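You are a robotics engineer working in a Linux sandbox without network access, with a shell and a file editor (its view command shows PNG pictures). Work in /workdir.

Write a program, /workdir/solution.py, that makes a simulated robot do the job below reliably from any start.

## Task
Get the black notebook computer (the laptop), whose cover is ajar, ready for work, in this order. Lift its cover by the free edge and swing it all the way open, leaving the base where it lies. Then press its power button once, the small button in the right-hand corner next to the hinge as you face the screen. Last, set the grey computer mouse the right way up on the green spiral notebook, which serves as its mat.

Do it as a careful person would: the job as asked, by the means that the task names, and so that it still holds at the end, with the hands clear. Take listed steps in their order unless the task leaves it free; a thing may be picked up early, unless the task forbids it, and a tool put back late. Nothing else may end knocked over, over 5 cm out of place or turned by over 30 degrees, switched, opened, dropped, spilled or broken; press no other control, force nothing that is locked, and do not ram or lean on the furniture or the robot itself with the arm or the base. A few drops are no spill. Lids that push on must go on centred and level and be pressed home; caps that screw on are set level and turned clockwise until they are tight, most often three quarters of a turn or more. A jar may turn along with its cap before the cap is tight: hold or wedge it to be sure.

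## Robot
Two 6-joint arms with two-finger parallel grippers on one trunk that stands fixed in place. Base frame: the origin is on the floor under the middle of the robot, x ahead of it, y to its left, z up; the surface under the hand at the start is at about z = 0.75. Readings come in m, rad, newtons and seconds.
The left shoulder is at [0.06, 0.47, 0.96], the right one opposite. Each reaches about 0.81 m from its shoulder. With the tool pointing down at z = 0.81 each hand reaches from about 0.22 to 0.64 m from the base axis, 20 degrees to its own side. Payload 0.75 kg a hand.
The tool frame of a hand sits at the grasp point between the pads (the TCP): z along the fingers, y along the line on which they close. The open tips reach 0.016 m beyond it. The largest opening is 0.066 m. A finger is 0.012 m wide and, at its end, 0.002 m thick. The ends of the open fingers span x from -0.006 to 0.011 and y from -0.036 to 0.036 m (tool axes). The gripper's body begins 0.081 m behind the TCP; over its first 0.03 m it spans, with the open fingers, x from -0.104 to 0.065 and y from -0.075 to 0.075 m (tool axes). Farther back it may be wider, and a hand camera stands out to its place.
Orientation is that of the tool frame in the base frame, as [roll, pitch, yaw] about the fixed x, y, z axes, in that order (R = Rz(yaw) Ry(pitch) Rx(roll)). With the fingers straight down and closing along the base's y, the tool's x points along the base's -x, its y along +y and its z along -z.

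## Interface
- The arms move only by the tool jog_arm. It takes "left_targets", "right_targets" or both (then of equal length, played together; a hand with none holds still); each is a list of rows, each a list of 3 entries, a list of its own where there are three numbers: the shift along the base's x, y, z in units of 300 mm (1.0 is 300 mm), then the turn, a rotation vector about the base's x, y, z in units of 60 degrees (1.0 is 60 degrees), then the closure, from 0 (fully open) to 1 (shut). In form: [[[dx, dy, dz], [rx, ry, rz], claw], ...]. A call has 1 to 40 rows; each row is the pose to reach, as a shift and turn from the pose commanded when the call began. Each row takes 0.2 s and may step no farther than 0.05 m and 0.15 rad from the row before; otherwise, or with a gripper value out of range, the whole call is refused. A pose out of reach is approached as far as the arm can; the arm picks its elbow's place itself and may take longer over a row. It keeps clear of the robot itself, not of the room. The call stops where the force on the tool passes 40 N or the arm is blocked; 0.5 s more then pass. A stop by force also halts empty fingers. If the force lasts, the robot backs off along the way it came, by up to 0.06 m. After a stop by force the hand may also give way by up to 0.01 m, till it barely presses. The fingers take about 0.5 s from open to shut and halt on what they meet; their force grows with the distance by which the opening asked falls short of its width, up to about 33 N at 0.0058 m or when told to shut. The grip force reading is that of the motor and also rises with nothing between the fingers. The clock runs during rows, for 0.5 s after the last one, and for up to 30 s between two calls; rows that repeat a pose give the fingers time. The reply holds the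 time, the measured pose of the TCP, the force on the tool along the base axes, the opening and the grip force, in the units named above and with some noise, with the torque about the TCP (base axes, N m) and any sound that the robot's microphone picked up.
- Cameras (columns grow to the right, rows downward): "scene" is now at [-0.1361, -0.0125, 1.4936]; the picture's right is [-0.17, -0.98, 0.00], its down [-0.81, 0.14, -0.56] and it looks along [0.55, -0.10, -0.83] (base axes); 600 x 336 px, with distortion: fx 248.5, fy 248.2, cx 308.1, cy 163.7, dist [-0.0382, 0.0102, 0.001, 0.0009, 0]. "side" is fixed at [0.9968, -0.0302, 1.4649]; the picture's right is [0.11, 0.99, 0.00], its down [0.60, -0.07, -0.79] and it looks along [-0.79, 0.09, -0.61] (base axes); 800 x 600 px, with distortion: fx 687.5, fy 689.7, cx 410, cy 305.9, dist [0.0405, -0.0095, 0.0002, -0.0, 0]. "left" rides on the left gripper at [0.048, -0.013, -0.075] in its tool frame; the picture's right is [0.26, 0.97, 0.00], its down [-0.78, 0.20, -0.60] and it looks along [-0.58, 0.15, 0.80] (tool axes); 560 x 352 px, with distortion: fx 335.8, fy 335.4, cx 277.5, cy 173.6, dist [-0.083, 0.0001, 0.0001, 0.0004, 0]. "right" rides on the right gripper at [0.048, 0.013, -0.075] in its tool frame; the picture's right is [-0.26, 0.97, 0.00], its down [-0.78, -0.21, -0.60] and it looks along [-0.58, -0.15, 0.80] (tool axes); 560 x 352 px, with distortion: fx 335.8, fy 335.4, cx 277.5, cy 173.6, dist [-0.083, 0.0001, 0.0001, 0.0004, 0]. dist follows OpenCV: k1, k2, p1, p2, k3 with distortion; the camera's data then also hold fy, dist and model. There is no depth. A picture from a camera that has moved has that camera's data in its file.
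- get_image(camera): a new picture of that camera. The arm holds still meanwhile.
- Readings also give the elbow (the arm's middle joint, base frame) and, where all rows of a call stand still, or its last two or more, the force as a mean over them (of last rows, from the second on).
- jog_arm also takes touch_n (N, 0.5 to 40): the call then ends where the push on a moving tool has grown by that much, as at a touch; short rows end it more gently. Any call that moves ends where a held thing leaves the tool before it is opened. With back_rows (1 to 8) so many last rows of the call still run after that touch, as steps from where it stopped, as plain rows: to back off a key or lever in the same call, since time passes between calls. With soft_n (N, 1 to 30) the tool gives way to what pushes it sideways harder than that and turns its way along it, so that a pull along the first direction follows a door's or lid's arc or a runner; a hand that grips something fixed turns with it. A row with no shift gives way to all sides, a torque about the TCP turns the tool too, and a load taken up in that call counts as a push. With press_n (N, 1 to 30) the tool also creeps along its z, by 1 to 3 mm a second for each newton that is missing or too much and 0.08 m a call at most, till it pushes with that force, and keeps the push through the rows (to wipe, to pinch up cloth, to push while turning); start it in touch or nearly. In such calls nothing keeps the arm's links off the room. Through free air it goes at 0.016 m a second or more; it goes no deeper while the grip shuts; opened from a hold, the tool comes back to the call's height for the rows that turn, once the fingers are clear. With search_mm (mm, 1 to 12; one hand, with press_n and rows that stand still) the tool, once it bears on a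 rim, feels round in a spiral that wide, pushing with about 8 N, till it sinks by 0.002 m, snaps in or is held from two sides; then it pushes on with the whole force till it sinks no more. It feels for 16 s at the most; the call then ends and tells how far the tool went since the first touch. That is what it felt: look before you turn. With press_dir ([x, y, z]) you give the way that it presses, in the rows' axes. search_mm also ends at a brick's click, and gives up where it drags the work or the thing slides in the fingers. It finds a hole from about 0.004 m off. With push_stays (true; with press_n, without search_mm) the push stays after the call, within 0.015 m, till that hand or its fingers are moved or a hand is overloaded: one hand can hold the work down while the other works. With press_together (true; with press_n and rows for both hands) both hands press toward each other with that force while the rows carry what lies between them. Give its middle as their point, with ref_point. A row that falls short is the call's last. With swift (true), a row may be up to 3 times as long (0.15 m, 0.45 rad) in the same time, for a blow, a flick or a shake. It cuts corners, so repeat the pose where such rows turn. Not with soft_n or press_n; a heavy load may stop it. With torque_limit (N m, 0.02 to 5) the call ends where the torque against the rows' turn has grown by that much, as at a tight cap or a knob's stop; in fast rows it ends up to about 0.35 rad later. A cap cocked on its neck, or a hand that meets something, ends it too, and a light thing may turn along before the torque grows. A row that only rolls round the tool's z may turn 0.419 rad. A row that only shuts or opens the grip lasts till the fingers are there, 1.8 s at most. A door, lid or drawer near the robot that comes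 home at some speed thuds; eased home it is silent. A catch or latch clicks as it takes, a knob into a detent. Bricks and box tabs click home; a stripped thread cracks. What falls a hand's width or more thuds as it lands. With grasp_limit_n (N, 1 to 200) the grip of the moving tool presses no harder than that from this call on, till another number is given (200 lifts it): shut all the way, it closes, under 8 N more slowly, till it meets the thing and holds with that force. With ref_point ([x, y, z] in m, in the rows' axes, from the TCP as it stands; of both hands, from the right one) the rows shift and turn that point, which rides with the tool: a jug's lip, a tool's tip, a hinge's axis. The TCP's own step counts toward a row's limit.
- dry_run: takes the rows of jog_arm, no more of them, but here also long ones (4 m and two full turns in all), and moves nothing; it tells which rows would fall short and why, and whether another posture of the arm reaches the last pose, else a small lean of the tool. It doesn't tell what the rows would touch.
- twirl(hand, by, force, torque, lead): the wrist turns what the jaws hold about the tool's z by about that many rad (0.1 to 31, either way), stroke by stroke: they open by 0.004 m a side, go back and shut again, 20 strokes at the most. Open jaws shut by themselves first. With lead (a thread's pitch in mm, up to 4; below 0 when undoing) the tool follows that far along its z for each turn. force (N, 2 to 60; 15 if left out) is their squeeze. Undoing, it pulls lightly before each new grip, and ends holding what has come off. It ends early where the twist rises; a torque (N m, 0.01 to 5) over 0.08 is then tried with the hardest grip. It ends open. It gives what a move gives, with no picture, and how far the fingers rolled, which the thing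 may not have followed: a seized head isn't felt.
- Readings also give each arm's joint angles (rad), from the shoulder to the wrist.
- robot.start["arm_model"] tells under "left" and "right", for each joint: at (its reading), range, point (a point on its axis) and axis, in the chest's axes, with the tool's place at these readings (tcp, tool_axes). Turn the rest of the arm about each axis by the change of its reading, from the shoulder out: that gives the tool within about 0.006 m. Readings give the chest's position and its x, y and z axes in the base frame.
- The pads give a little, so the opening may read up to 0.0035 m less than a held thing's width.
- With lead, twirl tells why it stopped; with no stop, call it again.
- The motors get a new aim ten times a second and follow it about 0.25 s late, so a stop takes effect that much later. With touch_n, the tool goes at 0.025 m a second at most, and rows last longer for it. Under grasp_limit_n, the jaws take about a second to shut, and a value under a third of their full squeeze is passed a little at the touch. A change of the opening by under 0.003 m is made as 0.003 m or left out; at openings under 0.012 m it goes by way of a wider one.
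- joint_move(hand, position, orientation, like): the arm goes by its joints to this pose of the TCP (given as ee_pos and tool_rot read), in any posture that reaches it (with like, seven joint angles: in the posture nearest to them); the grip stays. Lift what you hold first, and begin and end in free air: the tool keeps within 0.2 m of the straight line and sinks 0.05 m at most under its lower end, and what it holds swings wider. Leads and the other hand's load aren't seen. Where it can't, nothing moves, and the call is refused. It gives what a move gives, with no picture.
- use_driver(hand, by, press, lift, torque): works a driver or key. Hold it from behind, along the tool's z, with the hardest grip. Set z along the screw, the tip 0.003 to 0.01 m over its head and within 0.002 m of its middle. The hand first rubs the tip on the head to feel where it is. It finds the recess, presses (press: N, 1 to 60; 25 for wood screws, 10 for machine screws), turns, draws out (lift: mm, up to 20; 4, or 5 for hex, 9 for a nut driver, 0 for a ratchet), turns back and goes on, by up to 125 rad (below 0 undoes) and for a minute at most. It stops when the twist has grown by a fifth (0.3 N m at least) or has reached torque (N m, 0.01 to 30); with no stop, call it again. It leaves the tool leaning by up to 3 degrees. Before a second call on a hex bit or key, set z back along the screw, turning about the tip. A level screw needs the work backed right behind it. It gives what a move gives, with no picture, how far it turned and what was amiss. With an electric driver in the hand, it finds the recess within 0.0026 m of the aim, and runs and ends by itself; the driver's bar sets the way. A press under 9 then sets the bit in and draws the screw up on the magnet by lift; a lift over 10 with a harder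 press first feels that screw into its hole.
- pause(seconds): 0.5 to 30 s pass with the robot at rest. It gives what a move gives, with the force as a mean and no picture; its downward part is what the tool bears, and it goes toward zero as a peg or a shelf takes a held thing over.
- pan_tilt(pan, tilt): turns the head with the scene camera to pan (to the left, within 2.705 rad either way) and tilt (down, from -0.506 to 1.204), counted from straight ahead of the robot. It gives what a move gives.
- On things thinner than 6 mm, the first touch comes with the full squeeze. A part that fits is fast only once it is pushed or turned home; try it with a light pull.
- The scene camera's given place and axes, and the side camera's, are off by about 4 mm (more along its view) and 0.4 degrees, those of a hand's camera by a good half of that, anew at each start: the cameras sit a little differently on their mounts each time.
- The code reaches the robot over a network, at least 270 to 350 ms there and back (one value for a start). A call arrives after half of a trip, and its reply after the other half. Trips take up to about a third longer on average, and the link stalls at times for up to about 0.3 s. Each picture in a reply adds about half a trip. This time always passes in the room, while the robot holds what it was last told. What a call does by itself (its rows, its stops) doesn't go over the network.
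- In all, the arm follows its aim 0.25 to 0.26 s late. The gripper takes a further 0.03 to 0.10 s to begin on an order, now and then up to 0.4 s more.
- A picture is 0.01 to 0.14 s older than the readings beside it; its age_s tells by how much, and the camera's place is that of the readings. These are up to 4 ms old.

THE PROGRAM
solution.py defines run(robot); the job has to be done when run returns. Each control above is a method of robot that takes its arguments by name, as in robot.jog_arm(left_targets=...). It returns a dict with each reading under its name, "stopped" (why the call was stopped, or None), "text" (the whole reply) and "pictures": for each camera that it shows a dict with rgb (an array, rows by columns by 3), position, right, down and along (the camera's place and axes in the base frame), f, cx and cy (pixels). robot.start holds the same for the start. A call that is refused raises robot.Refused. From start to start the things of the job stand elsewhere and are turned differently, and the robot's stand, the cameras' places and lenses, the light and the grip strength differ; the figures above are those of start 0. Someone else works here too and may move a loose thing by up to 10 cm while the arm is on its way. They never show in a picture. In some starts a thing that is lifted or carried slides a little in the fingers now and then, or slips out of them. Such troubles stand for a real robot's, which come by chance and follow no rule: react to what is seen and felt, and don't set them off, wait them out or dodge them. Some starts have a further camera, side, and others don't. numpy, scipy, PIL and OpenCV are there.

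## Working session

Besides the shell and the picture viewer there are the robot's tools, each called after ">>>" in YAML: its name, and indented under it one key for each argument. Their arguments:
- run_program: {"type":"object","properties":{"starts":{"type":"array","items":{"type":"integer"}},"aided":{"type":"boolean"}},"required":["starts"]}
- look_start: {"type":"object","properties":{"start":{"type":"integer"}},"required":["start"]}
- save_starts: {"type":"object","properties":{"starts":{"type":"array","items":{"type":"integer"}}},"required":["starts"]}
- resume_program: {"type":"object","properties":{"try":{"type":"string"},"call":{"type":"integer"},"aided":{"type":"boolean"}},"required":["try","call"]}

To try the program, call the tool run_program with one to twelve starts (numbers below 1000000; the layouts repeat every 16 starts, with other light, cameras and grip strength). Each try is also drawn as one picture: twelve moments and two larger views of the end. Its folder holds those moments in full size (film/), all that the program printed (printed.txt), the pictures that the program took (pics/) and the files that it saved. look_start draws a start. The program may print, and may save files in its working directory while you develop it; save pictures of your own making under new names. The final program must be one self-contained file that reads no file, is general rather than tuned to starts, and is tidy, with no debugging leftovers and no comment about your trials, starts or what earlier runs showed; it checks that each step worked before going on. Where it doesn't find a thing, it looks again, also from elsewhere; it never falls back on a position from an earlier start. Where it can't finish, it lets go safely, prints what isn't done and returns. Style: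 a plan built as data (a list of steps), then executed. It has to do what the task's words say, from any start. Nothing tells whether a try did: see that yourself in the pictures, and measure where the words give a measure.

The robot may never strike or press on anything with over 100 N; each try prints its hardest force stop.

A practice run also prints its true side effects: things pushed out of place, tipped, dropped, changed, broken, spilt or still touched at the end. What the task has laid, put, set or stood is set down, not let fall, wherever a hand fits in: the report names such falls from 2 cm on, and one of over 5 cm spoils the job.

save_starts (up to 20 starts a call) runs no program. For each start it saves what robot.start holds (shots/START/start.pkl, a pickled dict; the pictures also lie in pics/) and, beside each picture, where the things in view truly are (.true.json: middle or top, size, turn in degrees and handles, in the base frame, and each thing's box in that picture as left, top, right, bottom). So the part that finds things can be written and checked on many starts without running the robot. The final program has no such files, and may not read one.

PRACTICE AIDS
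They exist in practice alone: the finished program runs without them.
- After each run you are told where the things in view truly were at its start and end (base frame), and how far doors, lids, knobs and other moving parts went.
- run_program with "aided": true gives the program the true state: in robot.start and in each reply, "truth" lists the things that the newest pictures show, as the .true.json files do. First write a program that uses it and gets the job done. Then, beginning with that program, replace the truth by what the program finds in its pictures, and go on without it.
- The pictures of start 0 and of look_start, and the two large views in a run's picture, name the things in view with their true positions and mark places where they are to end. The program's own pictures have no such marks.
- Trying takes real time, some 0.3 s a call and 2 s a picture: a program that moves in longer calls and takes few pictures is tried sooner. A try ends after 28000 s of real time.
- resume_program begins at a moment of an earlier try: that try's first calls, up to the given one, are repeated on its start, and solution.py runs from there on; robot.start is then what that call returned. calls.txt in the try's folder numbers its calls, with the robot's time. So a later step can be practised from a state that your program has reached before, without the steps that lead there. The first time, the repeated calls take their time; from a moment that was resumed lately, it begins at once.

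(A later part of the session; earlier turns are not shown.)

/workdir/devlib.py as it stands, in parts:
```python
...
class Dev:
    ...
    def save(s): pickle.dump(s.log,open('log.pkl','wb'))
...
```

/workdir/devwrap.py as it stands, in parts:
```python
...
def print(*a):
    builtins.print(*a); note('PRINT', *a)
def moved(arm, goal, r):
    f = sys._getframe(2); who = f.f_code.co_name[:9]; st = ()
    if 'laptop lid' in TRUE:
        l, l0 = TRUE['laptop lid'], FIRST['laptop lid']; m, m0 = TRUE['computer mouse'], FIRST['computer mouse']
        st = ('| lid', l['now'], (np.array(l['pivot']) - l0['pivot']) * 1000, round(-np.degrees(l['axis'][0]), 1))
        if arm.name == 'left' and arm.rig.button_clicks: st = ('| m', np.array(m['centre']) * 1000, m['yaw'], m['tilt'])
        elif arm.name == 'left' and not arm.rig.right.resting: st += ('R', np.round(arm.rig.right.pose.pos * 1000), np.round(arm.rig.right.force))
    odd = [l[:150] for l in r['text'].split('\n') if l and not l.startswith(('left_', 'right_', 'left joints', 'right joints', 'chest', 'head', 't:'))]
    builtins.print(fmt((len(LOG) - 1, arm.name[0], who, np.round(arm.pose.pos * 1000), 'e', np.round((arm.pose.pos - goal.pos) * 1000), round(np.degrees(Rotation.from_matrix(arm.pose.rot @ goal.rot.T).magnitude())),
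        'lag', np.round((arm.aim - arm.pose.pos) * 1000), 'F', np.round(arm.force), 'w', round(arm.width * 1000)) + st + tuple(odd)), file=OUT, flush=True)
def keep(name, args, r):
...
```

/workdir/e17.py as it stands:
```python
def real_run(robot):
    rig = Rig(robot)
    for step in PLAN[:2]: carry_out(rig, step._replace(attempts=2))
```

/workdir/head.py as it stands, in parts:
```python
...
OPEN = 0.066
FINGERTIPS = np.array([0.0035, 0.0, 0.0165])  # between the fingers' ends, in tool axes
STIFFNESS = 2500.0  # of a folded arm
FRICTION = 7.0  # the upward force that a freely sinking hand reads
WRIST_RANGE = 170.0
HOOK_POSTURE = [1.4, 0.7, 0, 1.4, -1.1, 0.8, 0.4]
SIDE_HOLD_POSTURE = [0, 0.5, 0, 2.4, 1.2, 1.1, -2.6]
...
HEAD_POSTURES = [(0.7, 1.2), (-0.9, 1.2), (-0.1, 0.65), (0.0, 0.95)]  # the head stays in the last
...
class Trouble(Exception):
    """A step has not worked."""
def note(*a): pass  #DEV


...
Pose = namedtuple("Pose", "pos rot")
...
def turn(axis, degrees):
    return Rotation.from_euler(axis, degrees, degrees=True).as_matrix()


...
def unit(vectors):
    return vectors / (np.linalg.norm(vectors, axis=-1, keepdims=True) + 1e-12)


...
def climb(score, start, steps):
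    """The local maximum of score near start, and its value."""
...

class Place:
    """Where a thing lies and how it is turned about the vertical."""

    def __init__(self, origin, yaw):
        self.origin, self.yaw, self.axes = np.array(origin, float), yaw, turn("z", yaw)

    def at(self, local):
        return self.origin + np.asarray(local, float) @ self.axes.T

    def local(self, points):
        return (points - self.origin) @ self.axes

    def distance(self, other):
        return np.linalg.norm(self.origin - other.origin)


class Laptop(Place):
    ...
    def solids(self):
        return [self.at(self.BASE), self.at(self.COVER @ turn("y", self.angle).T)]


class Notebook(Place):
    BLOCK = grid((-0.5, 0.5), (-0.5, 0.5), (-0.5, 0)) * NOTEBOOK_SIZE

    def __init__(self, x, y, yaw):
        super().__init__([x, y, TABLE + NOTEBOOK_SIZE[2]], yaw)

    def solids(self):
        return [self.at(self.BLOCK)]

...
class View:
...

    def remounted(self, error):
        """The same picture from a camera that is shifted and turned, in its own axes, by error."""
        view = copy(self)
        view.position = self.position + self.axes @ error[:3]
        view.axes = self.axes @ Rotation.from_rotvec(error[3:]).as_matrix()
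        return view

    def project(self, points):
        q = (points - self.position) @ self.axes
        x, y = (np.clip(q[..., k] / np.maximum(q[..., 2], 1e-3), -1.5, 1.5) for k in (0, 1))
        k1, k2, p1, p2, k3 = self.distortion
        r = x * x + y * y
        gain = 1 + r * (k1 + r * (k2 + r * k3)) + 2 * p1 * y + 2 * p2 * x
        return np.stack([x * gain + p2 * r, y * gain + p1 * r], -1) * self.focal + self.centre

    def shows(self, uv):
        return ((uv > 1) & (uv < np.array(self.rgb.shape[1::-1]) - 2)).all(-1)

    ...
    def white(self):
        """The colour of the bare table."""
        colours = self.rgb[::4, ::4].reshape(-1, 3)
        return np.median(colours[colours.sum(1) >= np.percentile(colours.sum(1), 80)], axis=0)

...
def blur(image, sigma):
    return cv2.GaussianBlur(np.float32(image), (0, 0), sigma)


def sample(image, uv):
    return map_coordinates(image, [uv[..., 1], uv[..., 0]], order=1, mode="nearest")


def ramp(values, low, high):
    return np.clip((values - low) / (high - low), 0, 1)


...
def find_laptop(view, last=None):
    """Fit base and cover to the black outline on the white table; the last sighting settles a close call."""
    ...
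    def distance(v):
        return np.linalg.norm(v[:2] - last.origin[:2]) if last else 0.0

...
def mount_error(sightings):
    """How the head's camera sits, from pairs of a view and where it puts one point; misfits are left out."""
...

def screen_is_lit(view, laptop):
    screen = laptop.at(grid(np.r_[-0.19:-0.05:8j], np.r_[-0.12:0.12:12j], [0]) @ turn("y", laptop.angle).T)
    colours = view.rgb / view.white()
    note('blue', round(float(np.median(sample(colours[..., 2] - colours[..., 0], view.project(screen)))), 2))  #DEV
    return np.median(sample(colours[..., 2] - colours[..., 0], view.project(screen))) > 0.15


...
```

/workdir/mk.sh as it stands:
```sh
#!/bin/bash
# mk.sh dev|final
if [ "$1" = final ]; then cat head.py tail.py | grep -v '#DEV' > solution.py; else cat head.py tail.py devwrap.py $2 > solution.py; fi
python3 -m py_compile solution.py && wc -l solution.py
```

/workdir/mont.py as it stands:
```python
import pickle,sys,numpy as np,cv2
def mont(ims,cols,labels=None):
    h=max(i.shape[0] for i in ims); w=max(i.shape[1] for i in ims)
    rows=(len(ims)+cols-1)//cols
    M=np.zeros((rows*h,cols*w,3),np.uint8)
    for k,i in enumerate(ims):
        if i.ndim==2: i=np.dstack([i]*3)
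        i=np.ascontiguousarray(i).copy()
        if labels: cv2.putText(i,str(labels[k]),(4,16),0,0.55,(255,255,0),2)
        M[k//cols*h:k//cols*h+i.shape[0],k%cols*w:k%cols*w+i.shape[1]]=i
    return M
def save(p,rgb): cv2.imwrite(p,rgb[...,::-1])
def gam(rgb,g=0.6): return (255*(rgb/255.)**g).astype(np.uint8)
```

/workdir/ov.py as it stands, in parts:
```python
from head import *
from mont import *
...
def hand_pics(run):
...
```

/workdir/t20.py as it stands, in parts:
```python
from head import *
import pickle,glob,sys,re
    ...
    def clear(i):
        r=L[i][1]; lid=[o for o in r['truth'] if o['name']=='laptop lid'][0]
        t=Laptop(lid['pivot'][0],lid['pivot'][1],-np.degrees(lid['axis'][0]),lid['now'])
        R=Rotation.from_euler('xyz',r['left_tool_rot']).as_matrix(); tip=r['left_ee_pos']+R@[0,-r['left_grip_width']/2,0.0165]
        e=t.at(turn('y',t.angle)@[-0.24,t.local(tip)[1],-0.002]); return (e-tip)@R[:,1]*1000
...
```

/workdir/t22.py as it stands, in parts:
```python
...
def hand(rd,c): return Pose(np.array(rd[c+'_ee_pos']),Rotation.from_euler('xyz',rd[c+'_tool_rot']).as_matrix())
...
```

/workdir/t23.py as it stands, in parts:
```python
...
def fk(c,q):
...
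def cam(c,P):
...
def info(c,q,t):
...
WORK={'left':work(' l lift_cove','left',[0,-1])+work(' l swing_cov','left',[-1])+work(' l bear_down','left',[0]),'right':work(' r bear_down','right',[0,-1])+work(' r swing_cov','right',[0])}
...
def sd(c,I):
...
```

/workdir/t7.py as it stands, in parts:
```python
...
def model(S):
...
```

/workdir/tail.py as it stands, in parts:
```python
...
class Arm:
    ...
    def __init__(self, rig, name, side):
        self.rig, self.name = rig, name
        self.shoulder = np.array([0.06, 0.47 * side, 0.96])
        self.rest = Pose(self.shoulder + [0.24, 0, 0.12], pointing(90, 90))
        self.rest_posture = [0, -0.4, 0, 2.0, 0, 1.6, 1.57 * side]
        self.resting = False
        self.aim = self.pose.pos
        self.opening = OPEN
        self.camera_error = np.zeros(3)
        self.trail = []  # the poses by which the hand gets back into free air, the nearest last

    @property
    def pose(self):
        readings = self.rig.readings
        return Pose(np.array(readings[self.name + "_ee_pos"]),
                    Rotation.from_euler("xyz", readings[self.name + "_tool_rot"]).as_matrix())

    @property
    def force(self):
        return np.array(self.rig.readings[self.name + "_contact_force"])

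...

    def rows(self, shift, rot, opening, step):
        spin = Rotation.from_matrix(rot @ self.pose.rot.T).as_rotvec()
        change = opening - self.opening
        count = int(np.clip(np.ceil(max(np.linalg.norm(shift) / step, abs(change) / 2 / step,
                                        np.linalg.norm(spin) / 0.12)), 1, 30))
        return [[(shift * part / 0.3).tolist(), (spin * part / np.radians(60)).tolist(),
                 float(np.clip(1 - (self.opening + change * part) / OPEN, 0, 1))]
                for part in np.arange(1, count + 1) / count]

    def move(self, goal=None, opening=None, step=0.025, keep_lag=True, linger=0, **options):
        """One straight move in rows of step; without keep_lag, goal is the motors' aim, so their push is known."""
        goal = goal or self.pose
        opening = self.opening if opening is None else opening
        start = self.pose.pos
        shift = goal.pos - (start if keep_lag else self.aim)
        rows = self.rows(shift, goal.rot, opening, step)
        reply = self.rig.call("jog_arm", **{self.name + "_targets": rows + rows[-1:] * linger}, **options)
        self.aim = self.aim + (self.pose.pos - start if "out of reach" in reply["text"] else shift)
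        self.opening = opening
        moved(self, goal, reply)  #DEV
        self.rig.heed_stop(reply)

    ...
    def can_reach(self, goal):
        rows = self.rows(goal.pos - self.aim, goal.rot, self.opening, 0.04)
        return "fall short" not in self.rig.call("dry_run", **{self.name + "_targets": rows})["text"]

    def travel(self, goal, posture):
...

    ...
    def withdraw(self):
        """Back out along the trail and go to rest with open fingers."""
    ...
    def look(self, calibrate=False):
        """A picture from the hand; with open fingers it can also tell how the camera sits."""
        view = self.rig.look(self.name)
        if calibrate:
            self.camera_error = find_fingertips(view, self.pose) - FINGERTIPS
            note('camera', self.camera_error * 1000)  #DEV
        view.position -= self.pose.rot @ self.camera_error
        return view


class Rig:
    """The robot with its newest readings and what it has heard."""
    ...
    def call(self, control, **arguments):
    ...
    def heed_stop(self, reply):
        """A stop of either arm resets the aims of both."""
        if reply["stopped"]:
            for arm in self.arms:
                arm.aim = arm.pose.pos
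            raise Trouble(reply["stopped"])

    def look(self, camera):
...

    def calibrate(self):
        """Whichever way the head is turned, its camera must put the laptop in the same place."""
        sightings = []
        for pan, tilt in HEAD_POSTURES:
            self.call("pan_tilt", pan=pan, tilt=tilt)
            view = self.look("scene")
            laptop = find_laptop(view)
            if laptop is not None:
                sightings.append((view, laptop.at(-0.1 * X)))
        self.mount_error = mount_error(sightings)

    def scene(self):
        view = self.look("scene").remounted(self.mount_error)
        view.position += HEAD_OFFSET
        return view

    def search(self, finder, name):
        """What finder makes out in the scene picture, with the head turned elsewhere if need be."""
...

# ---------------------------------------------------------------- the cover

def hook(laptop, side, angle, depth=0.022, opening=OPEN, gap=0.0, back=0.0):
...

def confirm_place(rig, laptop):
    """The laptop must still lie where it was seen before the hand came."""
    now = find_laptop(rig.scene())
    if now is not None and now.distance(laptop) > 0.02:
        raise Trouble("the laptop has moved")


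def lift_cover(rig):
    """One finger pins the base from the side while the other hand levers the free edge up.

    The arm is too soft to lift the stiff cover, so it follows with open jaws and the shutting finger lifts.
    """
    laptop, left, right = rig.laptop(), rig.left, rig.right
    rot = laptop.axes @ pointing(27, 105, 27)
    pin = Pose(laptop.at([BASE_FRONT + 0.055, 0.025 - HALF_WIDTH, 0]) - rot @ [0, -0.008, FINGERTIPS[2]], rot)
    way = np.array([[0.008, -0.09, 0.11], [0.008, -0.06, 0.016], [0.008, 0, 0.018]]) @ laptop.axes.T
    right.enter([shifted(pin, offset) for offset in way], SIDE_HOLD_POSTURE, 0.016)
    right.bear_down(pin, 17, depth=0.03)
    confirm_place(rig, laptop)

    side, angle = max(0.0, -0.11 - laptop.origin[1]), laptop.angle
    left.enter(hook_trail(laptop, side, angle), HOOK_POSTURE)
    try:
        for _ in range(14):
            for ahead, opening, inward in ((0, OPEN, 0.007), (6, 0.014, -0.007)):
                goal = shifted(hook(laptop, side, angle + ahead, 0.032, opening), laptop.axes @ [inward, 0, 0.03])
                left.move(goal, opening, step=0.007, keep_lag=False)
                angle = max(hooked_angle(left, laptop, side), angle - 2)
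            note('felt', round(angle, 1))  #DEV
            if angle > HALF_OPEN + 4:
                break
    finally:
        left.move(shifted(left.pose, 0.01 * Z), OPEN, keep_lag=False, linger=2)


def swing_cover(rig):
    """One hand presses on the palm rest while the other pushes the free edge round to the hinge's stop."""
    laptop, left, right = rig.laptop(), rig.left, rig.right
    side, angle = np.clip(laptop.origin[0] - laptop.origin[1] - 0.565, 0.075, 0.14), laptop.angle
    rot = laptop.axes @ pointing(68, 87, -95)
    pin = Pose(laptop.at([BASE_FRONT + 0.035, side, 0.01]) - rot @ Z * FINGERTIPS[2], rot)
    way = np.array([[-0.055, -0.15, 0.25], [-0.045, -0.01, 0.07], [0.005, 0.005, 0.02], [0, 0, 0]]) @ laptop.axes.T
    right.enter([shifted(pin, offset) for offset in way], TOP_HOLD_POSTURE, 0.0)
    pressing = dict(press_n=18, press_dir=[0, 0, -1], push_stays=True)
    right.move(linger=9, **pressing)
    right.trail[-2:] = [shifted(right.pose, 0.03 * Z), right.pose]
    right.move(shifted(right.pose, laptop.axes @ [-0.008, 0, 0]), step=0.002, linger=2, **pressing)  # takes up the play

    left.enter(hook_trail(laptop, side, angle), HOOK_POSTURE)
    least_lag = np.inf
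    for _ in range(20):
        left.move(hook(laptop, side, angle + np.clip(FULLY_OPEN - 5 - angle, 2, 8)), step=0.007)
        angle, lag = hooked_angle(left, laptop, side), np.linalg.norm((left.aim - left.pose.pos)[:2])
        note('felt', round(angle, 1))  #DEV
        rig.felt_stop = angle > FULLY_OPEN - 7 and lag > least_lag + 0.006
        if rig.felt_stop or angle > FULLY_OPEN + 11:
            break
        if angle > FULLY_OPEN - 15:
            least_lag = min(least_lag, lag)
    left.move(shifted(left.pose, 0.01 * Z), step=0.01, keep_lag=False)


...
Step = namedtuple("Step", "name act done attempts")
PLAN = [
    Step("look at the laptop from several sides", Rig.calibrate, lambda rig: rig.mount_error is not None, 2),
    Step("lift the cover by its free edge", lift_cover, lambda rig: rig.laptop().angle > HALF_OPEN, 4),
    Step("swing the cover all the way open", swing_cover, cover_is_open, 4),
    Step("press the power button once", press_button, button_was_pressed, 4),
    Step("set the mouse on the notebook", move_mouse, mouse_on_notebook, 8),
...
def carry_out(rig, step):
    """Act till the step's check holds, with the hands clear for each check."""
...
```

```bash
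cd /workdir && cat > t25.py <<'E'
from t23 import *
from multiprocessing import Pool
TS=[Laptop(0.494,-0.03,0,20),Laptop(0.544,-0.13,0,20),Laptop(0.444,-0.13,0,20)]
def posture(c,t,q):
    s=1 if c=='left' else -1
    q=np.array(q)*[s,1,1,1,s,1,s]; q[0]+=np.arctan2(-(t.origin[1]-0.47*s),t.origin[0]-0.06); return q
def job(seed):
    rng=np.random.default_rng(seed)
    for _ in range(2000):
        q=np.round(rng.uniform([-.6,-.4,0,.6,-1.3,.4,-2],[.7,.8,0,2.2,1.3,2.0,2]),1); ok=True
        for c in WORK:
            for t in TS:
                P=fk(c,posture(c,t,q)); w=cam(c,P); h=(t.origin-w.position)@w.axes
                ok=ok and 0.97<P.pos[2]<1.12 and 0.2<P.pos[0]<0.54 and P.rot[2,2]<-0.5 and h[2]>0.1 and abs(h[0]/h[2])<.7 and abs(h[1]/h[2])<.5
                if not ok: break
            if not ok: break
        if ok: return q,[(c,info(c,posture(c,t,q),t)[0]) for c in WORK for t in TS]
if __name__=='__main__':
    with Pool(8) as p: C=[c for c in p.map(job,range(400)) if c]
    pickle.dump(C,open('tmp/cands.pkl','wb'))
    def cost(S): return np.mean([sd(S[0][1][k][0],sum(s[1][k][1] for s in S))[0].mean()*(2 if k<3 else 1) for k in range(6)])
    for n in (3,4,5):
        S=[]
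        for k in range(n): S.append(min(C,key=lambda c:cost(S+[c])))
        for k in list(range(n))*2: S[k]=min(C,key=lambda c:cost(S[:k]+[c]+S[k+1:]))
        print(n)
        for s in S: print('  ',s[0].tolist(),*[fk(c,posture(c,TS[0],s[0])).pos*1000 for c in WORK],fk('left',posture('left',TS[0],s[0])).rot[:,2])
        for k in range(6): print('     ',sd(S[0][1][k][0],sum(s[1][k][1] for s in S)))
E
OMP_NUM_THREADS=1 python3 t25.py
```

```text
3
   [0.5, 0.4, 0.0, 1.2, -1.0, 1.9, -1.4] [ 301.4  109.3 1104.1] [ 323.9 -814.5 1104. ] [ 0.7  0.5 -0.5]
   [0.3, 0.5, 0.0, 1.0, -1.0, 1.6, -2.0] [ 414.    82.9 1107.9] [ 437.9 -833.7 1107.8] [ 0.8  0.3 -0.5]
   [0.5, 0.4, 0.0, 1.2, -1.0, 1.9, -1.4] [ 301.4  109.3 1104.1] [ 323.9 -814.5 1104. ] [ 0.7  0.5 -0.5]
      (array([7.5, 7.3, 8. , 5.5]), np.float64(1.2))
      (array([11.4, 11.1, 12.5,  7.8]), np.float64(1.9))
      (array([9. , 8.7, 9.7, 6.3]), np.float64(1.5))
      (array([ 8.5, 11.8, 11.2]), np.float64(1.5))
      (array([ 7.6, 10.1,  9.9]), np.float64(1.2))
      (array([7.3, 9.6, 9.4]), np.float64(1.3))
4
   [0.5, 0.4, 0.0, 1.2, -1.0, 1.9, -1.4] [ 301.4  109.3 1104.1] [ 323.9 -814.5 1104. ] [ 0.7  0.5 -0.5]
   [0.3, 0.5, 0.0, 1.0, -1.0, 1.6, -2.0] [ 414.    82.9 1107.9] [ 437.9 -833.7 1107.8] [ 0.8  0.3 -0.5]
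   [0.5, 0.4, 0.0, 1.2, -1.0, 1.9, -1.4] [ 301.4  109.3 1104.1] [ 323.9 -814.5 1104. ] [ 0.7  0.5 -0.5]
   [0.5, 0.4, 0.0, 1.2, -1.0, 1.9, -1.4] [ 301.4  109.3 1104.1] [ 323.9 -814.5 1104. ] [ 0.7  0.5 -0.5]
      (array([7.3, 7. , 7.7, 5.4]), np.float64(1.1))
      (array([11.4, 11.1, 12.5,  7.8]), np.float64(1.9))
      (array([8.8, 8.5, 9.5, 6.2]), np.float64(1.4))
      (array([ 8.4, 11.7, 11.1]), np.float64(1.5))
      (array([7.3, 9.8, 9.5]), np.float64(1.2))
      (array([6.9, 9.1, 8.9]), np.float64(1.2))
5
   [0.5, 0.4, 0.0, 1.2, -1.0, 1.9, -1.4] [ 301.4  109.3 1104.1] [ 323.9 -814.5 1104. ] [ 0.7  0.5 -0.5]
   [0.3, 0.5, 0.0, 1.0, -1.0, 1.6, -2.0] [ 414.    82.9 1107.9] [ 437.9 -833.7 1107.8] [ 0.8  0.3 -0.5]
   [0.5, 0.4, 0.0, 1.2, -1.0, 1.9, -1.4] [ 301.4  109.3 1104.1] [ 323.9 -814.5 1104. ] [ 0.7  0.5 -0.5]
   [0.5, 0.4, 0.0, 1.2, -1.0, 1.9, -1.4] [ 301.4  109.3 1104.1] [ 323.9 -814.5 1104. ] [ 0.7  0.5 -0.5]
   [0.3, 0.5, 0.0, 1.0, -1.0, 1.6, -2.0] [ 414.    82.9 1107.9] [ 437.9 -833.7 1107.8] [ 0.8  0.3 -0.5]
      (array([7.1, 6.8, 7.5, 5.2]), np.float64(1.0))
      (array([11.3, 10.9, 12.3,  7.7]), np.float64(1.8))
      (array([8.4, 8. , 8.9, 5.8]), np.float64(1.3))
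      (array([ 8.4, 11.7, 11.1]), np.float64(1.5))
      (array([7.3, 9.5, 9.3]), np.float64(1.2))
      (array([6.9, 9.1, 8.9]), np.float64(1.2))
```

```bash
cd /workdir && cat > t25.py <<'E'
from t23 import *
from multiprocessing import Pool
TS=[Laptop(0.494,-0.03,0,20),Laptop(0.544,-0.13,0,20),Laptop(0.444,-0.13,0,20)]
def job(a):
    c,seed=a; rng=np.random.default_rng(seed)
    for _ in range(20000):
        q=np.round(rng.uniform([.2,-.4,0,.6,-1.3,.4,-2.6],[1.5,.9,0,2.3,1.3,2.0,2.6]),1)*([1]*7 if c=='left' else [1,1,1,1,1,1,1])
        P=fk(c,q); w=cam(c,P); h=(np.array([.46,-.09,.78])-w.position)@w.axes
        if 0.965<P.pos[2]<1.12 and 0.22<P.pos[0]<0.5 and P.rot[2,2]<-0.5 and h[2]>0.1 and abs(h[0]/h[2])<.7 and abs(h[1]/h[2])<.5 and (P.pos[1]>-.12 if c=='left' else P.pos[1]<0):
            return q,[info(c,q,t)[0] for t in TS]
if __name__=='__main__':
  for c in WORK:
    with Pool(8) as p: C=[x for x in p.map(job,[(c,k) for k in range(500)]) if x]
    def cost(S): return np.mean([sd(c,sum(s[1][k] for s in S))[0].mean()**2 for k in range(3)])
    for n in (4,):
        S=[]
        for k in range(n): S.append(min(C,key=lambda c:cost(S+[c])))
        for k in list(range(n))*2: S[k]=min(C,key=lambda c:cost(S[:k]+[c]+S[k+1:]))
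        print(c,n,len(C))
        for s in S: print('  ',s[0].tolist(),fk(c,s[0]).pos*1000,fk(c,s[0]).rot[:,2],cam(c,fk(c,s[0])).axes[:,2])
        for k in range(3): print('     ',sd(c,sum(s[1][k] for s in S)))
E
OMP_NUM_THREADS=1 python3 t25.py
```

```text
left 4 500
   [1.1, 0.3, 0.0, 1.6, 0.5, 0.4, 2.4] [ 290.4  -65.  1007.9] [ 0.2 -0.8 -0.6] [-0.  -0.3 -1. ]
   [1.2, 0.2, 0.0, 1.9, -1.2, 0.7, -0.4] [347.5  61.2 973.4] [ 0.8 -0.3 -0.6] [ 0.3 -0.7 -0.6]
   [1.4, 0.5, 0.0, 1.2, -0.5, 1.3, 1.8] [240.  -31.3 981.7] [ 0.5 -0.1 -0.9] [ 0.8  0.3 -0.5]
   [0.5, 0.6, 0.0, 1.0, 0.9, 2.0, 0.3] [ 370.8  138.2 1054.8] [-0.7 -0.4 -0.6] [-0.2 -0.5 -0.8]
      (array([3.1, 3. , 3.3, 2.4]), np.float64(0.6))
      (array([3. , 2.9, 3.2, 2.4]), np.float64(0.6))
      (array([3.1, 2.9, 3.3, 2.3]), np.float64(0.6))
right 4 500
   [1.1, 0.2, 0.0, 1.6, -0.1, 1.1, 0.5] [283.7 -69.6 981. ] [ 0.2  0.2 -1. ] [ 0.7  0.3 -0.6]
   [0.3, 0.1, 0.0, 2.0, 1.3, 0.7, 2.0] [ 465.1 -214.5  994.2] [ 0.4  0.8 -0.5] [-0.2  0.6 -0.8]
   [1.3, -0.2, 0.0, 2.3, -1.1, 1.2, -1.5] [ 294.  -246.7 1004.9] [ 0.8 -0.1 -0.5] [ 0.3 -0.1 -0.9]
   [0.3, 0.1, 0.0, 2.1, 0.9, 1.5, -0.4] [ 272.1 -240.8  967.4] [-0.5  0.7 -0.5] [ 0.1  0.7 -0.7]
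      (array([2.8, 3.2, 3.3]), np.float64(0.6))
      (array([2.7, 2.9, 3.1]), np.float64(0.6))
      (array([2.5, 2.8, 2.9]), np.float64(0.6))
```

```bash
cd /workdir && cp head.py head_v5.py && cp tail.py tail_v5.py && python3 - <<'E'
def sub(s,a,b):
    assert s.count(a)==1,(a,s.count(a)); return s.replace(a,b)
h=open('head.py').read()
h=sub(h,'''STIFFNESS = 2500.0''','''FINGER = np.array([(5, 33, 0), (-5, 33, 0), (-16, 33, -60), (22, 33, -60), (22, 55, -60)]) / 1000  # from there
STIFFNESS = 2500.0''')
h=sub(h,'''HOOK_POSTURE =''','''JOINT_SPREAD = np.radians([1, 0.7, 0, 0.7, 2.5, 2.5, 2.5])  # how far the joints may be off their readings
LOOK_POSTURES = dict(
    left=[[0.5, 0.6, 0, 1.0, 0.9, 2.0, 0.3], [1.1, 0.3, 0, 1.6, 0.5, 0.4, 2.4],
          [1.4, 0.5, 0, 1.2, -0.5, 1.3, 1.8], [1.2, 0.2, 0, 1.9, -1.2, 0.7, -0.4]],
    right=[[0.3, 0.1, 0, 2.1, 0.9, 1.5, -0.4], [0.3, 0.1, 0, 2.0, 1.3, 0.7, 2.0],
           [1.1, 0.2, 0, 1.6, -0.1, 1.1, 0.5], [1.3, -0.2, 0, 2.3, -1.1, 1.2, -1.5]])
HOOK_POSTURE =''')
h=sub(h,'''        return [self.at(self.BASE), self.at(self.COVER @ turn("y", self.angle).T)]
''','''        return [self.at(self.BASE), self.at(self.COVER @ turn("y", self.angle).T)]

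    def cover_outline(self, eye):
        """Rows of points along the cover's four edges: the lower edge of each side that faces eye, else the upper."""
        corners, rows = self.solids()[1], []
        for start, end, opposite in ((0, 4, 2), (4, 6, 0), (6, 2, 4), (2, 0, 6)):
            upper = int((eye - corners[start]) @ (corners[opposite] - corners[start]) > 0)
            rows.append(np.linspace(corners[start + upper], corners[end + upper], 60))
        return np.array(rows)
''')
h=sub(h,'''    def remounted(self, error):
        """The same picture from a camera that is shifted and turned, in its own axes, by error."""
        view = copy(self)
        view.position = self.position + self.axes @ error[:3]
        view.axes = self.axes @ Rotation.from_rotvec(error[3:]).as_matrix()
        return view
''','''    def placed(self, position, axes):
        view = copy(self)
        view.position, view.axes = position, axes
        return view

    def remounted(self, error):
        """The same picture from a camera that is shifted and turned, in its own axes, by error."""
        twist = Rotation.from_rotvec(error[3:]).as_matrix()
        return self.placed(self.position + self.axes @ error[:3], self.axes @ twist)
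''')
h=sub(h,'''def screen_is_lit(''','''def outline_match(view, hand, laptop, sigma):
    """A function that rates poses of a hand's camera by how well they put the cover's outline on the picture's."""
    free = np.ones(view.rgb.shape[:2], np.float32)
    for side in (-1, 1):
        finger = (FINGERTIPS + FINGER * [1, side, 1]) @ hand.rot.T + hand.pos
        cv2.fillConvexPoly(free, cv2.convexHull(np.int32(view.project(finger))), 0)
    free = cv2.erode(free, np.ones((25, 25)))
    light = blur(ramp(view.rgb[..., 1] / view.white()[1], 0.18, 0.75) * free, sigma) / (blur(free, sigma) + 0.001)
    outline = laptop.cover_outline(view.position)
    outward = np.gradient(view.project(outline), axis=1)[..., ::-1] * [-1, 1]

    def match(camera):
        uv = view.placed(*camera).project(outline)
        step = sample(light, uv + sigma * unit(outward)) - sample(light, uv - sigma * unit(outward))
        return (step * np.linalg.norm(outward, axis=-1) * sample(free, uv) * view.shows(uv)).sum() / view.focal[0]

    return match


def joint_error(model, sightings, laptop):
    """How far an arm's joints are off their readings, from pairs of its hand's view of the laptop and the readings."""
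    def rating(sigma):
        matches = [outline_match(view, model.tool(joints), laptop, sigma) for view, joints in sightings]
        return lambda v: sum(match(model.corrected(view.position, view.axes, joints, v * JOINT_SPREAD))
                             for match, (view, joints) in zip(matches, sightings)) - 0.005 * v @ v

    best = np.zeros(len(JOINT_SPREAD))
    for sigma in (30, 12, 5, 2.5):
        best, score = climb(rating(sigma), best, np.full_like(best, sigma / 20))
    note('joints', np.degrees(best * JOINT_SPREAD), round(score, 2))  #DEV
    return best * JOINT_SPREAD if score > 1.0 else None


def screen_is_lit(''')
h=sub(h,'''class Place:''','''class ArmModel:
    """An arm's chain of joints."""

    def __init__(self, model, chest):
        self.joints, self.axes = np.array(model["at"]), np.array(model["axis"])
        self.points = np.add(model["point"], chest)
        self.end = Pose(np.add(model["tcp"], chest), np.transpose(model["tool_axes"]))

    def tool(self, joints):
        pose, turns = self.end, Rotation.from_rotvec(self.axes * (joints - self.joints)[:, None]).as_matrix()
        for point, rot in zip(self.points[::-1], turns[::-1]):
            pose = Pose(point + rot @ (pose.pos - point), rot @ pose.rot)
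        return pose

    def corrected(self, pos, rot, joints, error):
        """The true pose of a part of the hand if the joints are off their readings by error."""
        read, true = self.tool(joints), self.tool(joints + error)
        twist = true.rot @ read.rot.T
        return Pose(true.pos + twist @ (pos - read.pos), twist @ rot)


class Place:''')
open('head.py','w').write(h)

t=open('tail.py').read()
t=sub(t,'''        self.resting = False
        self.aim = self.pose.pos
        self.opening = OPEN
        self.camera_error = np.zeros(3)
''','''        self.resting = False
        self.model = ArmModel(rig.readings["arm_model"][name], rig.readings["chest position"])
        self.joint_error, self.camera_error = np.zeros_like(JOINT_SPREAD), np.zeros(3)
        self.aim = self.reading("ee_pos")
        self.opening = OPEN
''')
t=sub(t,t[t.index("    @property\n    def pose"):t.index("    def rows(")],'''    def reading(self, name):
        return np.array(self.rig.readings[f"{self.name}_{name}"])

    @property
    def pose(self):
        rot = Rotation.from_euler("xyz", self.reading("tool_rot")).as_matrix()
        return self.model.corrected(self.reading("ee_pos"), rot, self.reading("joint angles"), self.joint_error)

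    @property
    def lag(self):
        """How far the motors' aim is ahead of the hand."""
        return self.aim - self.reading("ee_pos")

    @property
    def force(self):
        return self.reading("contact_force")

    @property
    def width(self):
        return float(self.reading("grip_width"))

''')
t=sub(t,"shift = goal.pos - (start if keep_lag else self.aim)","shift = goal.pos - (start if keep_lag else start + self.lag)")
t=sub(t,"self.rows(goal.pos - self.aim, goal.rot","self.rows(goal.pos - self.pose.pos - self.lag, goal.rot")
t=sub(t,"arm.aim = arm.pose.pos",'arm.aim = arm.reading("ee_pos")')
t=sub(t,"np.linalg.norm((left.aim - left.pose.pos)[:2])","np.linalg.norm(left.lag[:2])")
t=sub(t,'''        view = self.rig.look(self.name)
        if calibrate:''','''        view, joints = self.rig.look(self.name), self.reading("joint angles")
        view = view.placed(*self.model.corrected(view.position, view.axes, joints, self.joint_error))
        if calibrate:''')
cal=t[t.index("    def calibrate(self):"):t.index("    def scene(self):")]
t=t.replace(cal,'')
conf=t[t.index("def confirm_place"):t.index("def lift_cover")]
t=t.replace(conf,'')
t=sub(t,'''# ---------------------------------------------------------------- the cover
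''','''# ---------------------------------------------------------------- lining up eyes and hands

def confirm_place(rig, laptop, within):
    """The laptop must still lie where it was seen before the hand came."""
    now = find_laptop(rig.scene())
    if now is not None and now.distance(laptop) > within:
        raise Trouble("the laptop has moved")


def calibrate_head(rig):
    """Whichever way the head is turned, its camera must put the laptop in the same place."""
    sightings = []
    for pan, tilt in HEAD_POSTURES:
        rig.call("pan_tilt", pan=pan, tilt=tilt)
        view = rig.look("scene")
        laptop = find_laptop(view)
        if laptop is not None:
            sightings.append((view, laptop.at(-0.1 * X)))
    rig.mount_error = mount_error(sightings)


def uncalibrated_arms(rig):
    return [arm for arm in rig.arms if not arm.joint_error.any()]


def calibrate_arms(rig):
    """Whichever way a hand is turned, its camera must put the laptop where the head's camera does."""
    for arm in uncalibrated_arms(rig):
        laptop, sightings = rig.laptop(), []
        for posture in LOOK_POSTURES[arm.name]:
            arm.travel(arm.model.tool(posture), posture)
            sightings.append((rig.look(arm.name), arm.reading("joint angles")))
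        arm.withdraw()
        confirm_place(rig, laptop, 0.006)
        error = joint_error(arm.model, sightings, laptop)
        if error is None:
            raise Trouble(f"the {arm.name} hand's camera did not make out the laptop")
        arm.joint_error = error


# ---------------------------------------------------------------- the cover
''')
t=sub(t,"    confirm_place(rig, laptop)\n","    confirm_place(rig, laptop, 0.02)\n")
t=sub(t,'''    Step("look at the laptop from several sides", Rig.calibrate, lambda rig: rig.mount_error is not None, 2),
''','''    Step("line up the head's camera", calibrate_head, lambda rig: rig.mount_error is not None, 2),
    Step("line up the hands", calibrate_arms, lambda rig: not uncalibrated_arms(rig), 4),
''')
open('tail.py','w').write(t)
d=open('devwrap.py').read()
d=sub(d,"(arm.aim - arm.pose.pos)","arm.lag")
open('devwrap.py','w').write(d)
open('e20.py','w').write('''def real_run(robot):
    rig = Rig(robot)
    for step in PLAN[:2]: carry_out(rig, step._replace(attempts=1))
''')
open('e17.py','w').write('''def real_run(robot):
    rig = Rig(robot)
    for step in PLAN[:3]: carry_out(rig, step._replace(attempts=2))
''')
E
./mk.sh dev e17.py
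```

```text
1063 solution.py
```

>>> run_program:
  starts: [1001,125,164,162]
  aided: true

```text
start 1001: the program ran to its end; ended at 141 s after 78 calls; force stops 0; side effects: none; picture: runs/036_start1001/film.png
truly, at the start (base frame, m): laptop lid middle [0.382, -0.08, 0.813], turned to 20.0 degrees (shut 0.0, open 105.0); computer mouse middle [0.283, 0.224, 0.769], turned 7.0 degrees; notebook middle [0.44, 0.203, 0.756], turned 90.0 degrees; laptop middle [0.375, -0.08, 0.76], turned 90.0 degrees
truly, at the end (base frame, m): laptop lid middle [0.431, -0.083, 0.87], turned to 55.1 degrees (shut 0.0, open 105.0); laptop power button middle [0.472, -0.242, 0.766], slid to -0.0 (shut 0.0, open 0.002); computer mouse middle [0.283, 0.224, 0.769], turned 7.0 degrees; notebook middle [0.44, 0.203, 0.756], turned 90.0 degrees; Down key middle [0.526, 0.448, 0.772], slid to -0.0 (shut 0.0, open 0.004); Right key middle [0.526, 0.43, 0.772], slid to -0.0 (shut 0.0, open 0.004); right Ctrl key middle [0.527, 0.493, 0.772], slid to -0.0 (shut 0.0, open 0.004); Menu key middle [0.528, 0.516, 0.772], slid to -0.0 (shut 0.0, open 0.004); number pad 0 key middle [0.525, 0.397, 0.772], slid to -0.0 (shut 0.0, open 0.004); Fn key middle [0.529, 0.539, 0.772], slid to -0.0 (shut 0.0, open 0.004); number pad dot key middle [0.524, 0.369, 0.772], slid to -0.0 (shut 0.0, open 0.004); Up key middle [0.545, 0.448, 0.772], slid to -0.0 (shut 0.0, open 0.004); right Alt key middle [0.529, 0.563, 0.772], slid to -0.0 (shut 0.0, open 0.004); right Shift key middle [0.547, 0.506, 0.772], slid to -0.0 (shut 0.0, open 0.004); number pad Enter key middle [0.533, 0.35, 0.772], slid to -0.0 (shut 0.0, open 0.004); Enter key middle [0.565, 0.501, 0.772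], slid to -0.0 (shut 0.0, open 0.004)
truly, parts that move: laptop lid turns from 0 (shut) to 105 (open) degrees: 20 at the start, 19.8 to 55.2 on the way, 55.1 at the end; Down key slides from 0 (shut) to 4 (open) mm: -0 at the start, -0 to -0 on the way, -0 at the end; Left key slides from 0 (shut) to 4 (open) mm: -0 at the start, -0 to -0 on the way, -0 at the end; Right key slides from 0 (shut) to 4 (open) mm: -0 at the start, -0 to -0 on the way, -0 at the end; right Ctrl key slides from 0 (shut) to 4 (open) mm: -0 at the start, -0 to -0 on the way, -0 at the end; Menu key slides from 0 (shut) to 4 (open) mm: -0 at the start, -0 to -0 on the way, -0 at the end; number pad 0 key slides from 0 (shut) to 4 (open) mm: -0 at the start, -0 to -0 on the way, -0 at the end; Fn key slides from 0 (shut) to 4 (open) mm: -0 at the start, -0 to -0 on the way, -0 at the end

start 125: the program ran to its end; ended at 147 s after 82 calls; force stops 0; side effects: none; picture: runs/036_start125/film.png
truly, at the start (base frame, m): laptop lid middle [0.332, -0.13, 0.813], turned to 20.0 degrees (shut 0.0, open 105.0); computer mouse middle [0.245, 0.15, 0.769], turned 0.0 degrees; notebook middle [0.41, 0.169, 0.756], turned 98.0 degrees; laptop middle [0.325, -0.13, 0.76], turned 90.0 degrees
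truly, at the end (base frame, m): laptop lid middle [0.382, -0.134, 0.867], turned to 53.4 degrees (shut 0.0, open 105.0); laptop power button middle [0.422, -0.294, 0.766], slid to -0.0 (shut 0.0, open 0.002); computer mouse middle [0.245, 0.15, 0.769], turned 0.0 degrees; notebook middle [0.41, 0.169, 0.756], turned 98.0 degrees; Menu key middle [0.478, 0.466, 0.772], slid to -0.0 (shut 0.0, open 0.004); right Ctrl key middle [0.477, 0.443, 0.772], slid to -0.0 (shut 0.0, open 0.004); Fn key middle [0.479, 0.49, 0.772], slid to -0.0 (shut 0.0, open 0.004); Left key middle [0.477, 0.417, 0.772], slid to -0.0 (shut 0.0, open 0.004); right Alt key middle [0.479, 0.513, 0.772], slid to -0.0 (shut 0.0, open 0.004); Down key middle [0.476, 0.398, 0.772], slid to -0.0 (shut 0.0, open 0.004); Right key middle [0.476, 0.38, 0.772], slid to -0.0 (shut 0.0, open 0.004); right Shift key middle [0.496, 0.456, 0.772], slid to -0.0 (shut 0.0, open 0.004); slash key middle [0.497, 0.491, 0.772], slid to -0.0 (shut 0.0, open 0.004); dot key middle [0.498, 0.51, 0.772], slid to -0.0 (shut 0.0, open 0.004); comma key middle [0.498, 0.529, 0.772], slid to -0.0 (shut 0.0, open 0.004); number pad 0 key middle [0.475, 0.347, 0.772], slid to -0.0 (shut 0.0, open 0.004)
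truly, parts that move: laptop lid turns from 0 (shut) to 105 (open) degrees: 20 at the start, 19.8 to 53.4 on the way, 53.4 at the end; Menu key slides from 0 (shut) to 4 (open) mm: -0 at the start, -0 to -0 on the way, -0 at the end; right Ctrl key slides from 0 (shut) to 4 (open) mm: -0 at the start, -0 to -0 on the way, -0 at the end; Fn key slides from 0 (shut) to 4 (open) mm: -0 at the start, -0 to -0 on the way, -0 at the end; Left key slides from 0 (shut) to 4 (open) mm: -0 at the start, -0 to -0 on the way, -0 at the end; right Alt key slides from 0 (shut) to 4 (open) mm: -0 at the start, -0 to -0 on the way, -0 at the end; Down key slides from 0 (shut) to 4 (open) mm: -0 at the start, -0 to -0 on the way, -0 at the end; Right key slides from 0 (shut) to 4 (open) mm: -0 at the start, -0 to -0 on the way, -0 at the end

start 164: the program ran to its end; ended at 129 s after 78 calls; force stops 0; side effects: none; picture: runs/036_start164/film.png
truly, at the start (base frame, m): laptop lid middle [0.432, -0.13, 0.813], turned to 19.9 degrees (shut 0.0, open 105.0); computer mouse middle [0.332, 0.226, 0.769], turned 171.0 degrees; notebook middle [0.495, 0.17, 0.756], turned -90.0 degrees; laptop middle [0.425, -0.13, 0.76], turned 90.0 degrees
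truly, at the end (base frame, m): laptop lid middle [0.468, -0.13, 0.864], turned to 50.5 degrees (shut 0.0, open 105.0); computer mouse middle [0.332, 0.226, 0.769], turned 171.0 degrees; notebook middle [0.495, 0.17, 0.756], turned -90.0 degrees; Menu key middle [0.578, 0.466, 0.772], slid to -0.0 (shut 0.0, open 0.004); right Ctrl key middle [0.577, 0.443, 0.772], slid to -0.0 (shut 0.0, open 0.004); Fn key middle [0.579, 0.489, 0.772], slid to -0.0 (shut 0.0, open 0.004); Left key middle [0.577, 0.417, 0.772], slid to -0.0 (shut 0.0, open 0.004); right Alt key middle [0.579, 0.513, 0.772], slid to -0.0 (shut 0.0, open 0.004); Down key middle [0.576, 0.398, 0.772], slid to -0.0 (shut 0.0, open 0.004); Right key middle [0.576, 0.38, 0.772], slid to -0.0 (shut 0.0, open 0.004); right Shift key middle [0.597, 0.456, 0.772], slid to -0.0 (shut 0.0, open 0.004); slash key middle [0.597, 0.491, 0.772], slid to -0.0 (shut 0.0, open 0.004); dot key middle [0.598, 0.51, 0.772], slid to -0.0 (shut 0.0, open 0.004); number pad 0 key middle [0.575, 0.347, 0.772], slid to -0.0 (shut 0.0, open 0.004); Up key middle [0.595, 0.398, 0.772], slid to -0.0 (shut 0.0, open 0.004); Space key middle [0.581, 0.583, 0.772], slid to -0.0 (shut 0.0, open 0.004)
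truly, parts that move: laptop lid turns from 0 (shut) to 105 (open) degrees: 19.9 at the start, 19.6 to 50.6 on the way, 50.5 at the end; Menu key slides from 0 (shut) to 4 (open) mm: -0 at the start, -0 to -0 on the way, -0 at the end; right Ctrl key slides from 0 (shut) to 4 (open) mm: -0 at the start, -0 to -0 on the way, -0 at the end; Fn key slides from 0 (shut) to 4 (open) mm: -0 at the start, -0 to -0 on the way, -0 at the end; Left key slides from 0 (shut) to 4 (open) mm: -0 at the start, -0 to -0 on the way, -0 at the end; right Alt key slides from 0 (shut) to 4 (open) mm: -0 at the start, -0 to -0 on the way, -0 at the end; Down key slides from 0 (shut) to 4 (open) mm: -0 at the start, -0 to -0 on the way, -0 at the end; Right key slides from 0 (shut) to 4 (open) mm: -0 at the start, -0 to -0 on the way, -0 at the end

start 162: the program ran to its end; ended at 130 s after 74 calls; force stops 0; side effects: none; picture: runs/036_start162/film.png
truly, at the start (base frame, m): laptop lid middle [0.382, -0.03, 0.812], turned to 19.8 degrees (shut 0.0, open 105.0); computer mouse middle [0.282, 0.36, 0.769], turned 9.0 degrees; notebook middle [0.445, 0.27, 0.756], turned -90.0 degrees; laptop middle [0.375, -0.03, 0.76], turned 90.0 degrees
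truly, at the end (base frame, m): laptop lid middle [0.428, -0.03, 0.871], turned to 56.6 degrees (shut 0.0, open 105.0); laptop power button middle [0.47, -0.188, 0.766], slid to -0.0 (shut 0.0, open 0.002); computer mouse middle [0.282, 0.36, 0.769], turned 9.0 degrees; notebook middle [0.445, 0.27, 0.756], turned -90.0 degrees; number pad 0 key middle [0.525, 0.447, 0.772], slid to -0.0 (shut 0.0, open 0.004); bottle cap middle [0.59, -0.69, 0.966], turned -90.0 degrees; number pad dot key middle [0.524, 0.419, 0.772], slid to -0.0 (shut 0.0, open 0.004); right Ctrl key middle [0.528, 0.543, 0.772], slid to -0.0 (shut 0.0, open 0.004); number pad Enter key middle [0.533, 0.4, 0.772], slid to -0.0 (shut 0.0, open 0.004); Menu key middle [0.528, 0.566, 0.772], slid to -0.0 (shut 0.0, open 0.004); right Shift key middle [0.547, 0.556, 0.772], slid to -0.0 (shut 0.0, open 0.004); right Alt key middle [0.529, 0.613, 0.772], slid to -0.0 (shut 0.0, open 0.004); Enter key middle [0.565, 0.551, 0.772], slid to -0.0 (shut 0.0, open 0.004); number pad plus key middle [0.57, 0.399, 0.772], slid to -0.0 (shut 0.0, open 0.004); backslash key middle [0.584, 0.544, 0.772], slid to -0.0 (shut 0.0, open 0.004); empty water bottle middle [0.59, -0.69, 0.86], turned -90.0 degrees
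truly, parts that move: laptop lid turns from 0 (shut) to 105 (open) degrees: 19.8 at the start, 19.5 to 56.7 on the way, 56.6 at the end; Right key slides from 0 (shut) to 4 (open) mm: -0 at the start, -0 to -0 on the way, -0 at the end; number pad 0 key slides from 0 (shut) to 4 (open) mm: -0 at the start, -0 to -0 on the way, -0 at the end; number pad dot key slides from 0 (shut) to 4 (open) mm: -0 at the start, -0 to -0 on the way, -0 at the end; number pad Enter key slides from 0 (shut) to 4 (open) mm: -0 at the start, -0 to -0 on the way, -0 at the end; number pad 1 key slides from 0 (shut) to 4 (open) mm: -0 at the start, -0 to -0 on the way, -0 at the end; number pad 2 key slides from 0 (shut) to 4 (open) mm: -0 at the start, -0 to -0 on the way, -0 at the end; Up key slides from 0 (shut) to 4 (open) mm: -0 at the start, -0 to -0 on the way, -0 at the end
```

```bash
cd /workdir && grep "joints\|PRINT\|reach," runs/036*/out.txt | cut -c10-150; cat > t26.py <<'E'
from ov import *
import glob,re
np.set_printoptions(precision=0,suppress=True,linewidth=200)
def errors(run):
    E=[np.radians([float(x) for x in re.search(r'\[(.*?)\]',l).group(1).split()]) for l in open(f'runs/{run}/out.txt') if ' joints [' in l]
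    return dict(left=E[0],right=E[-1])
if __name__=='__main__':
    ims=[];lab=[]
    for run in sys.argv[1].split(','):
        E=errors(run)
        for i,c,v,t,rd in hand_pics(run)[2:10]:
            m=ArmModel(rd['arm_model'][c],rd['chest position']); w=v.placed(*m.corrected(v.position,v.axes,np.array(rd[c+'_joint angles']),E[c]))
            im=np.ascontiguousarray(gam(v.rgb.astype(np.uint8),0.6))
            for p in w.project(t.cover_outline(w.position)).reshape(-1,2): cv2.circle(im,tuple(np.int32(p)),2,(255,0,0),-1)
            h=m.tool(np.array(rd[c+'_joint angles']))
            for s in(-1,1): cv2.polylines(im,[cv2.convexHull(np.int32(v.project((FINGERTIPS+FINGER*[1,s,1])@h.rot.T+h.pos)))],True,(0,255,255))
            ims.append(cv2.resize(im,None,fx=.65,fy=.65,interpolation=cv2.INTER_AREA));lab.append(f'{run[9:]} {i} {c}')
    save('tmp/a.png',mont(ims,4,lab))
E
python3 t26.py 036_start1001,036_start164
python3 - <<'E'
s=open('t20.py').read()
s=s.replace("from head import *","from t26 import *")
s=s.replace("R=Rotation.from_euler('xyz',r['left_tool_rot']).as_matrix(); tip=r['left_ee_pos']+","P,R=ArmModel(L[0][1]['arm_model']['left'],r['chest position']).corrected(np.array(r['left_ee_pos']),Rotation.from_euler('xyz',r['left_tool_rot']).as_matrix(),np.array(r['left_joint angles']),errors(f[5:-8])['left']); tip=P+")
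open('t20.py','w').write(s)
E
python3 t20.py 036
```

```text
start1001/out.txt:   #21 joints [-2.1 0.9 0 -1 2.8 3.4 1.6] 2.07
start1001/out.txt:   #32 joints [0.3 -0.6 -0 -0 0.3 -0.6 0.7] 2.25
start125/out.txt:   #21 joints [-0.1 -0.4 -0 0.6 2.7 -2.7 0.7] 1.67
start125/out.txt:   #32 joints [0 0 0 -0.3 -0.6 1.1 1.7] 3.06
start162/out.txt:   #21 joints [0 0.4 -0 -0.7 -1.1 1.4 3.3] 2.61
start162/out.txt:   #32 joints [0.8 -1.1 -0 1 -0.1 -2.2 4.9] 2.03
start164/out.txt:   #21 joints [-1.3 -0.8 0 -0.3 2.3 -2 -0.7] 1.64
start164/out.txt:   #32 joints [-0 -0.2 0 -0.1 -0.6 0.4 0.2] 2.24
164: before 27 under 19 contact [-2. -9. -6.] | 162: before 31 under 17 contact [-1.  0. -1.] | 125: before 27 under 13 contact [-4. -3. -3.]
1001: before 27 under 19 contact [3. 5. 5.]
```

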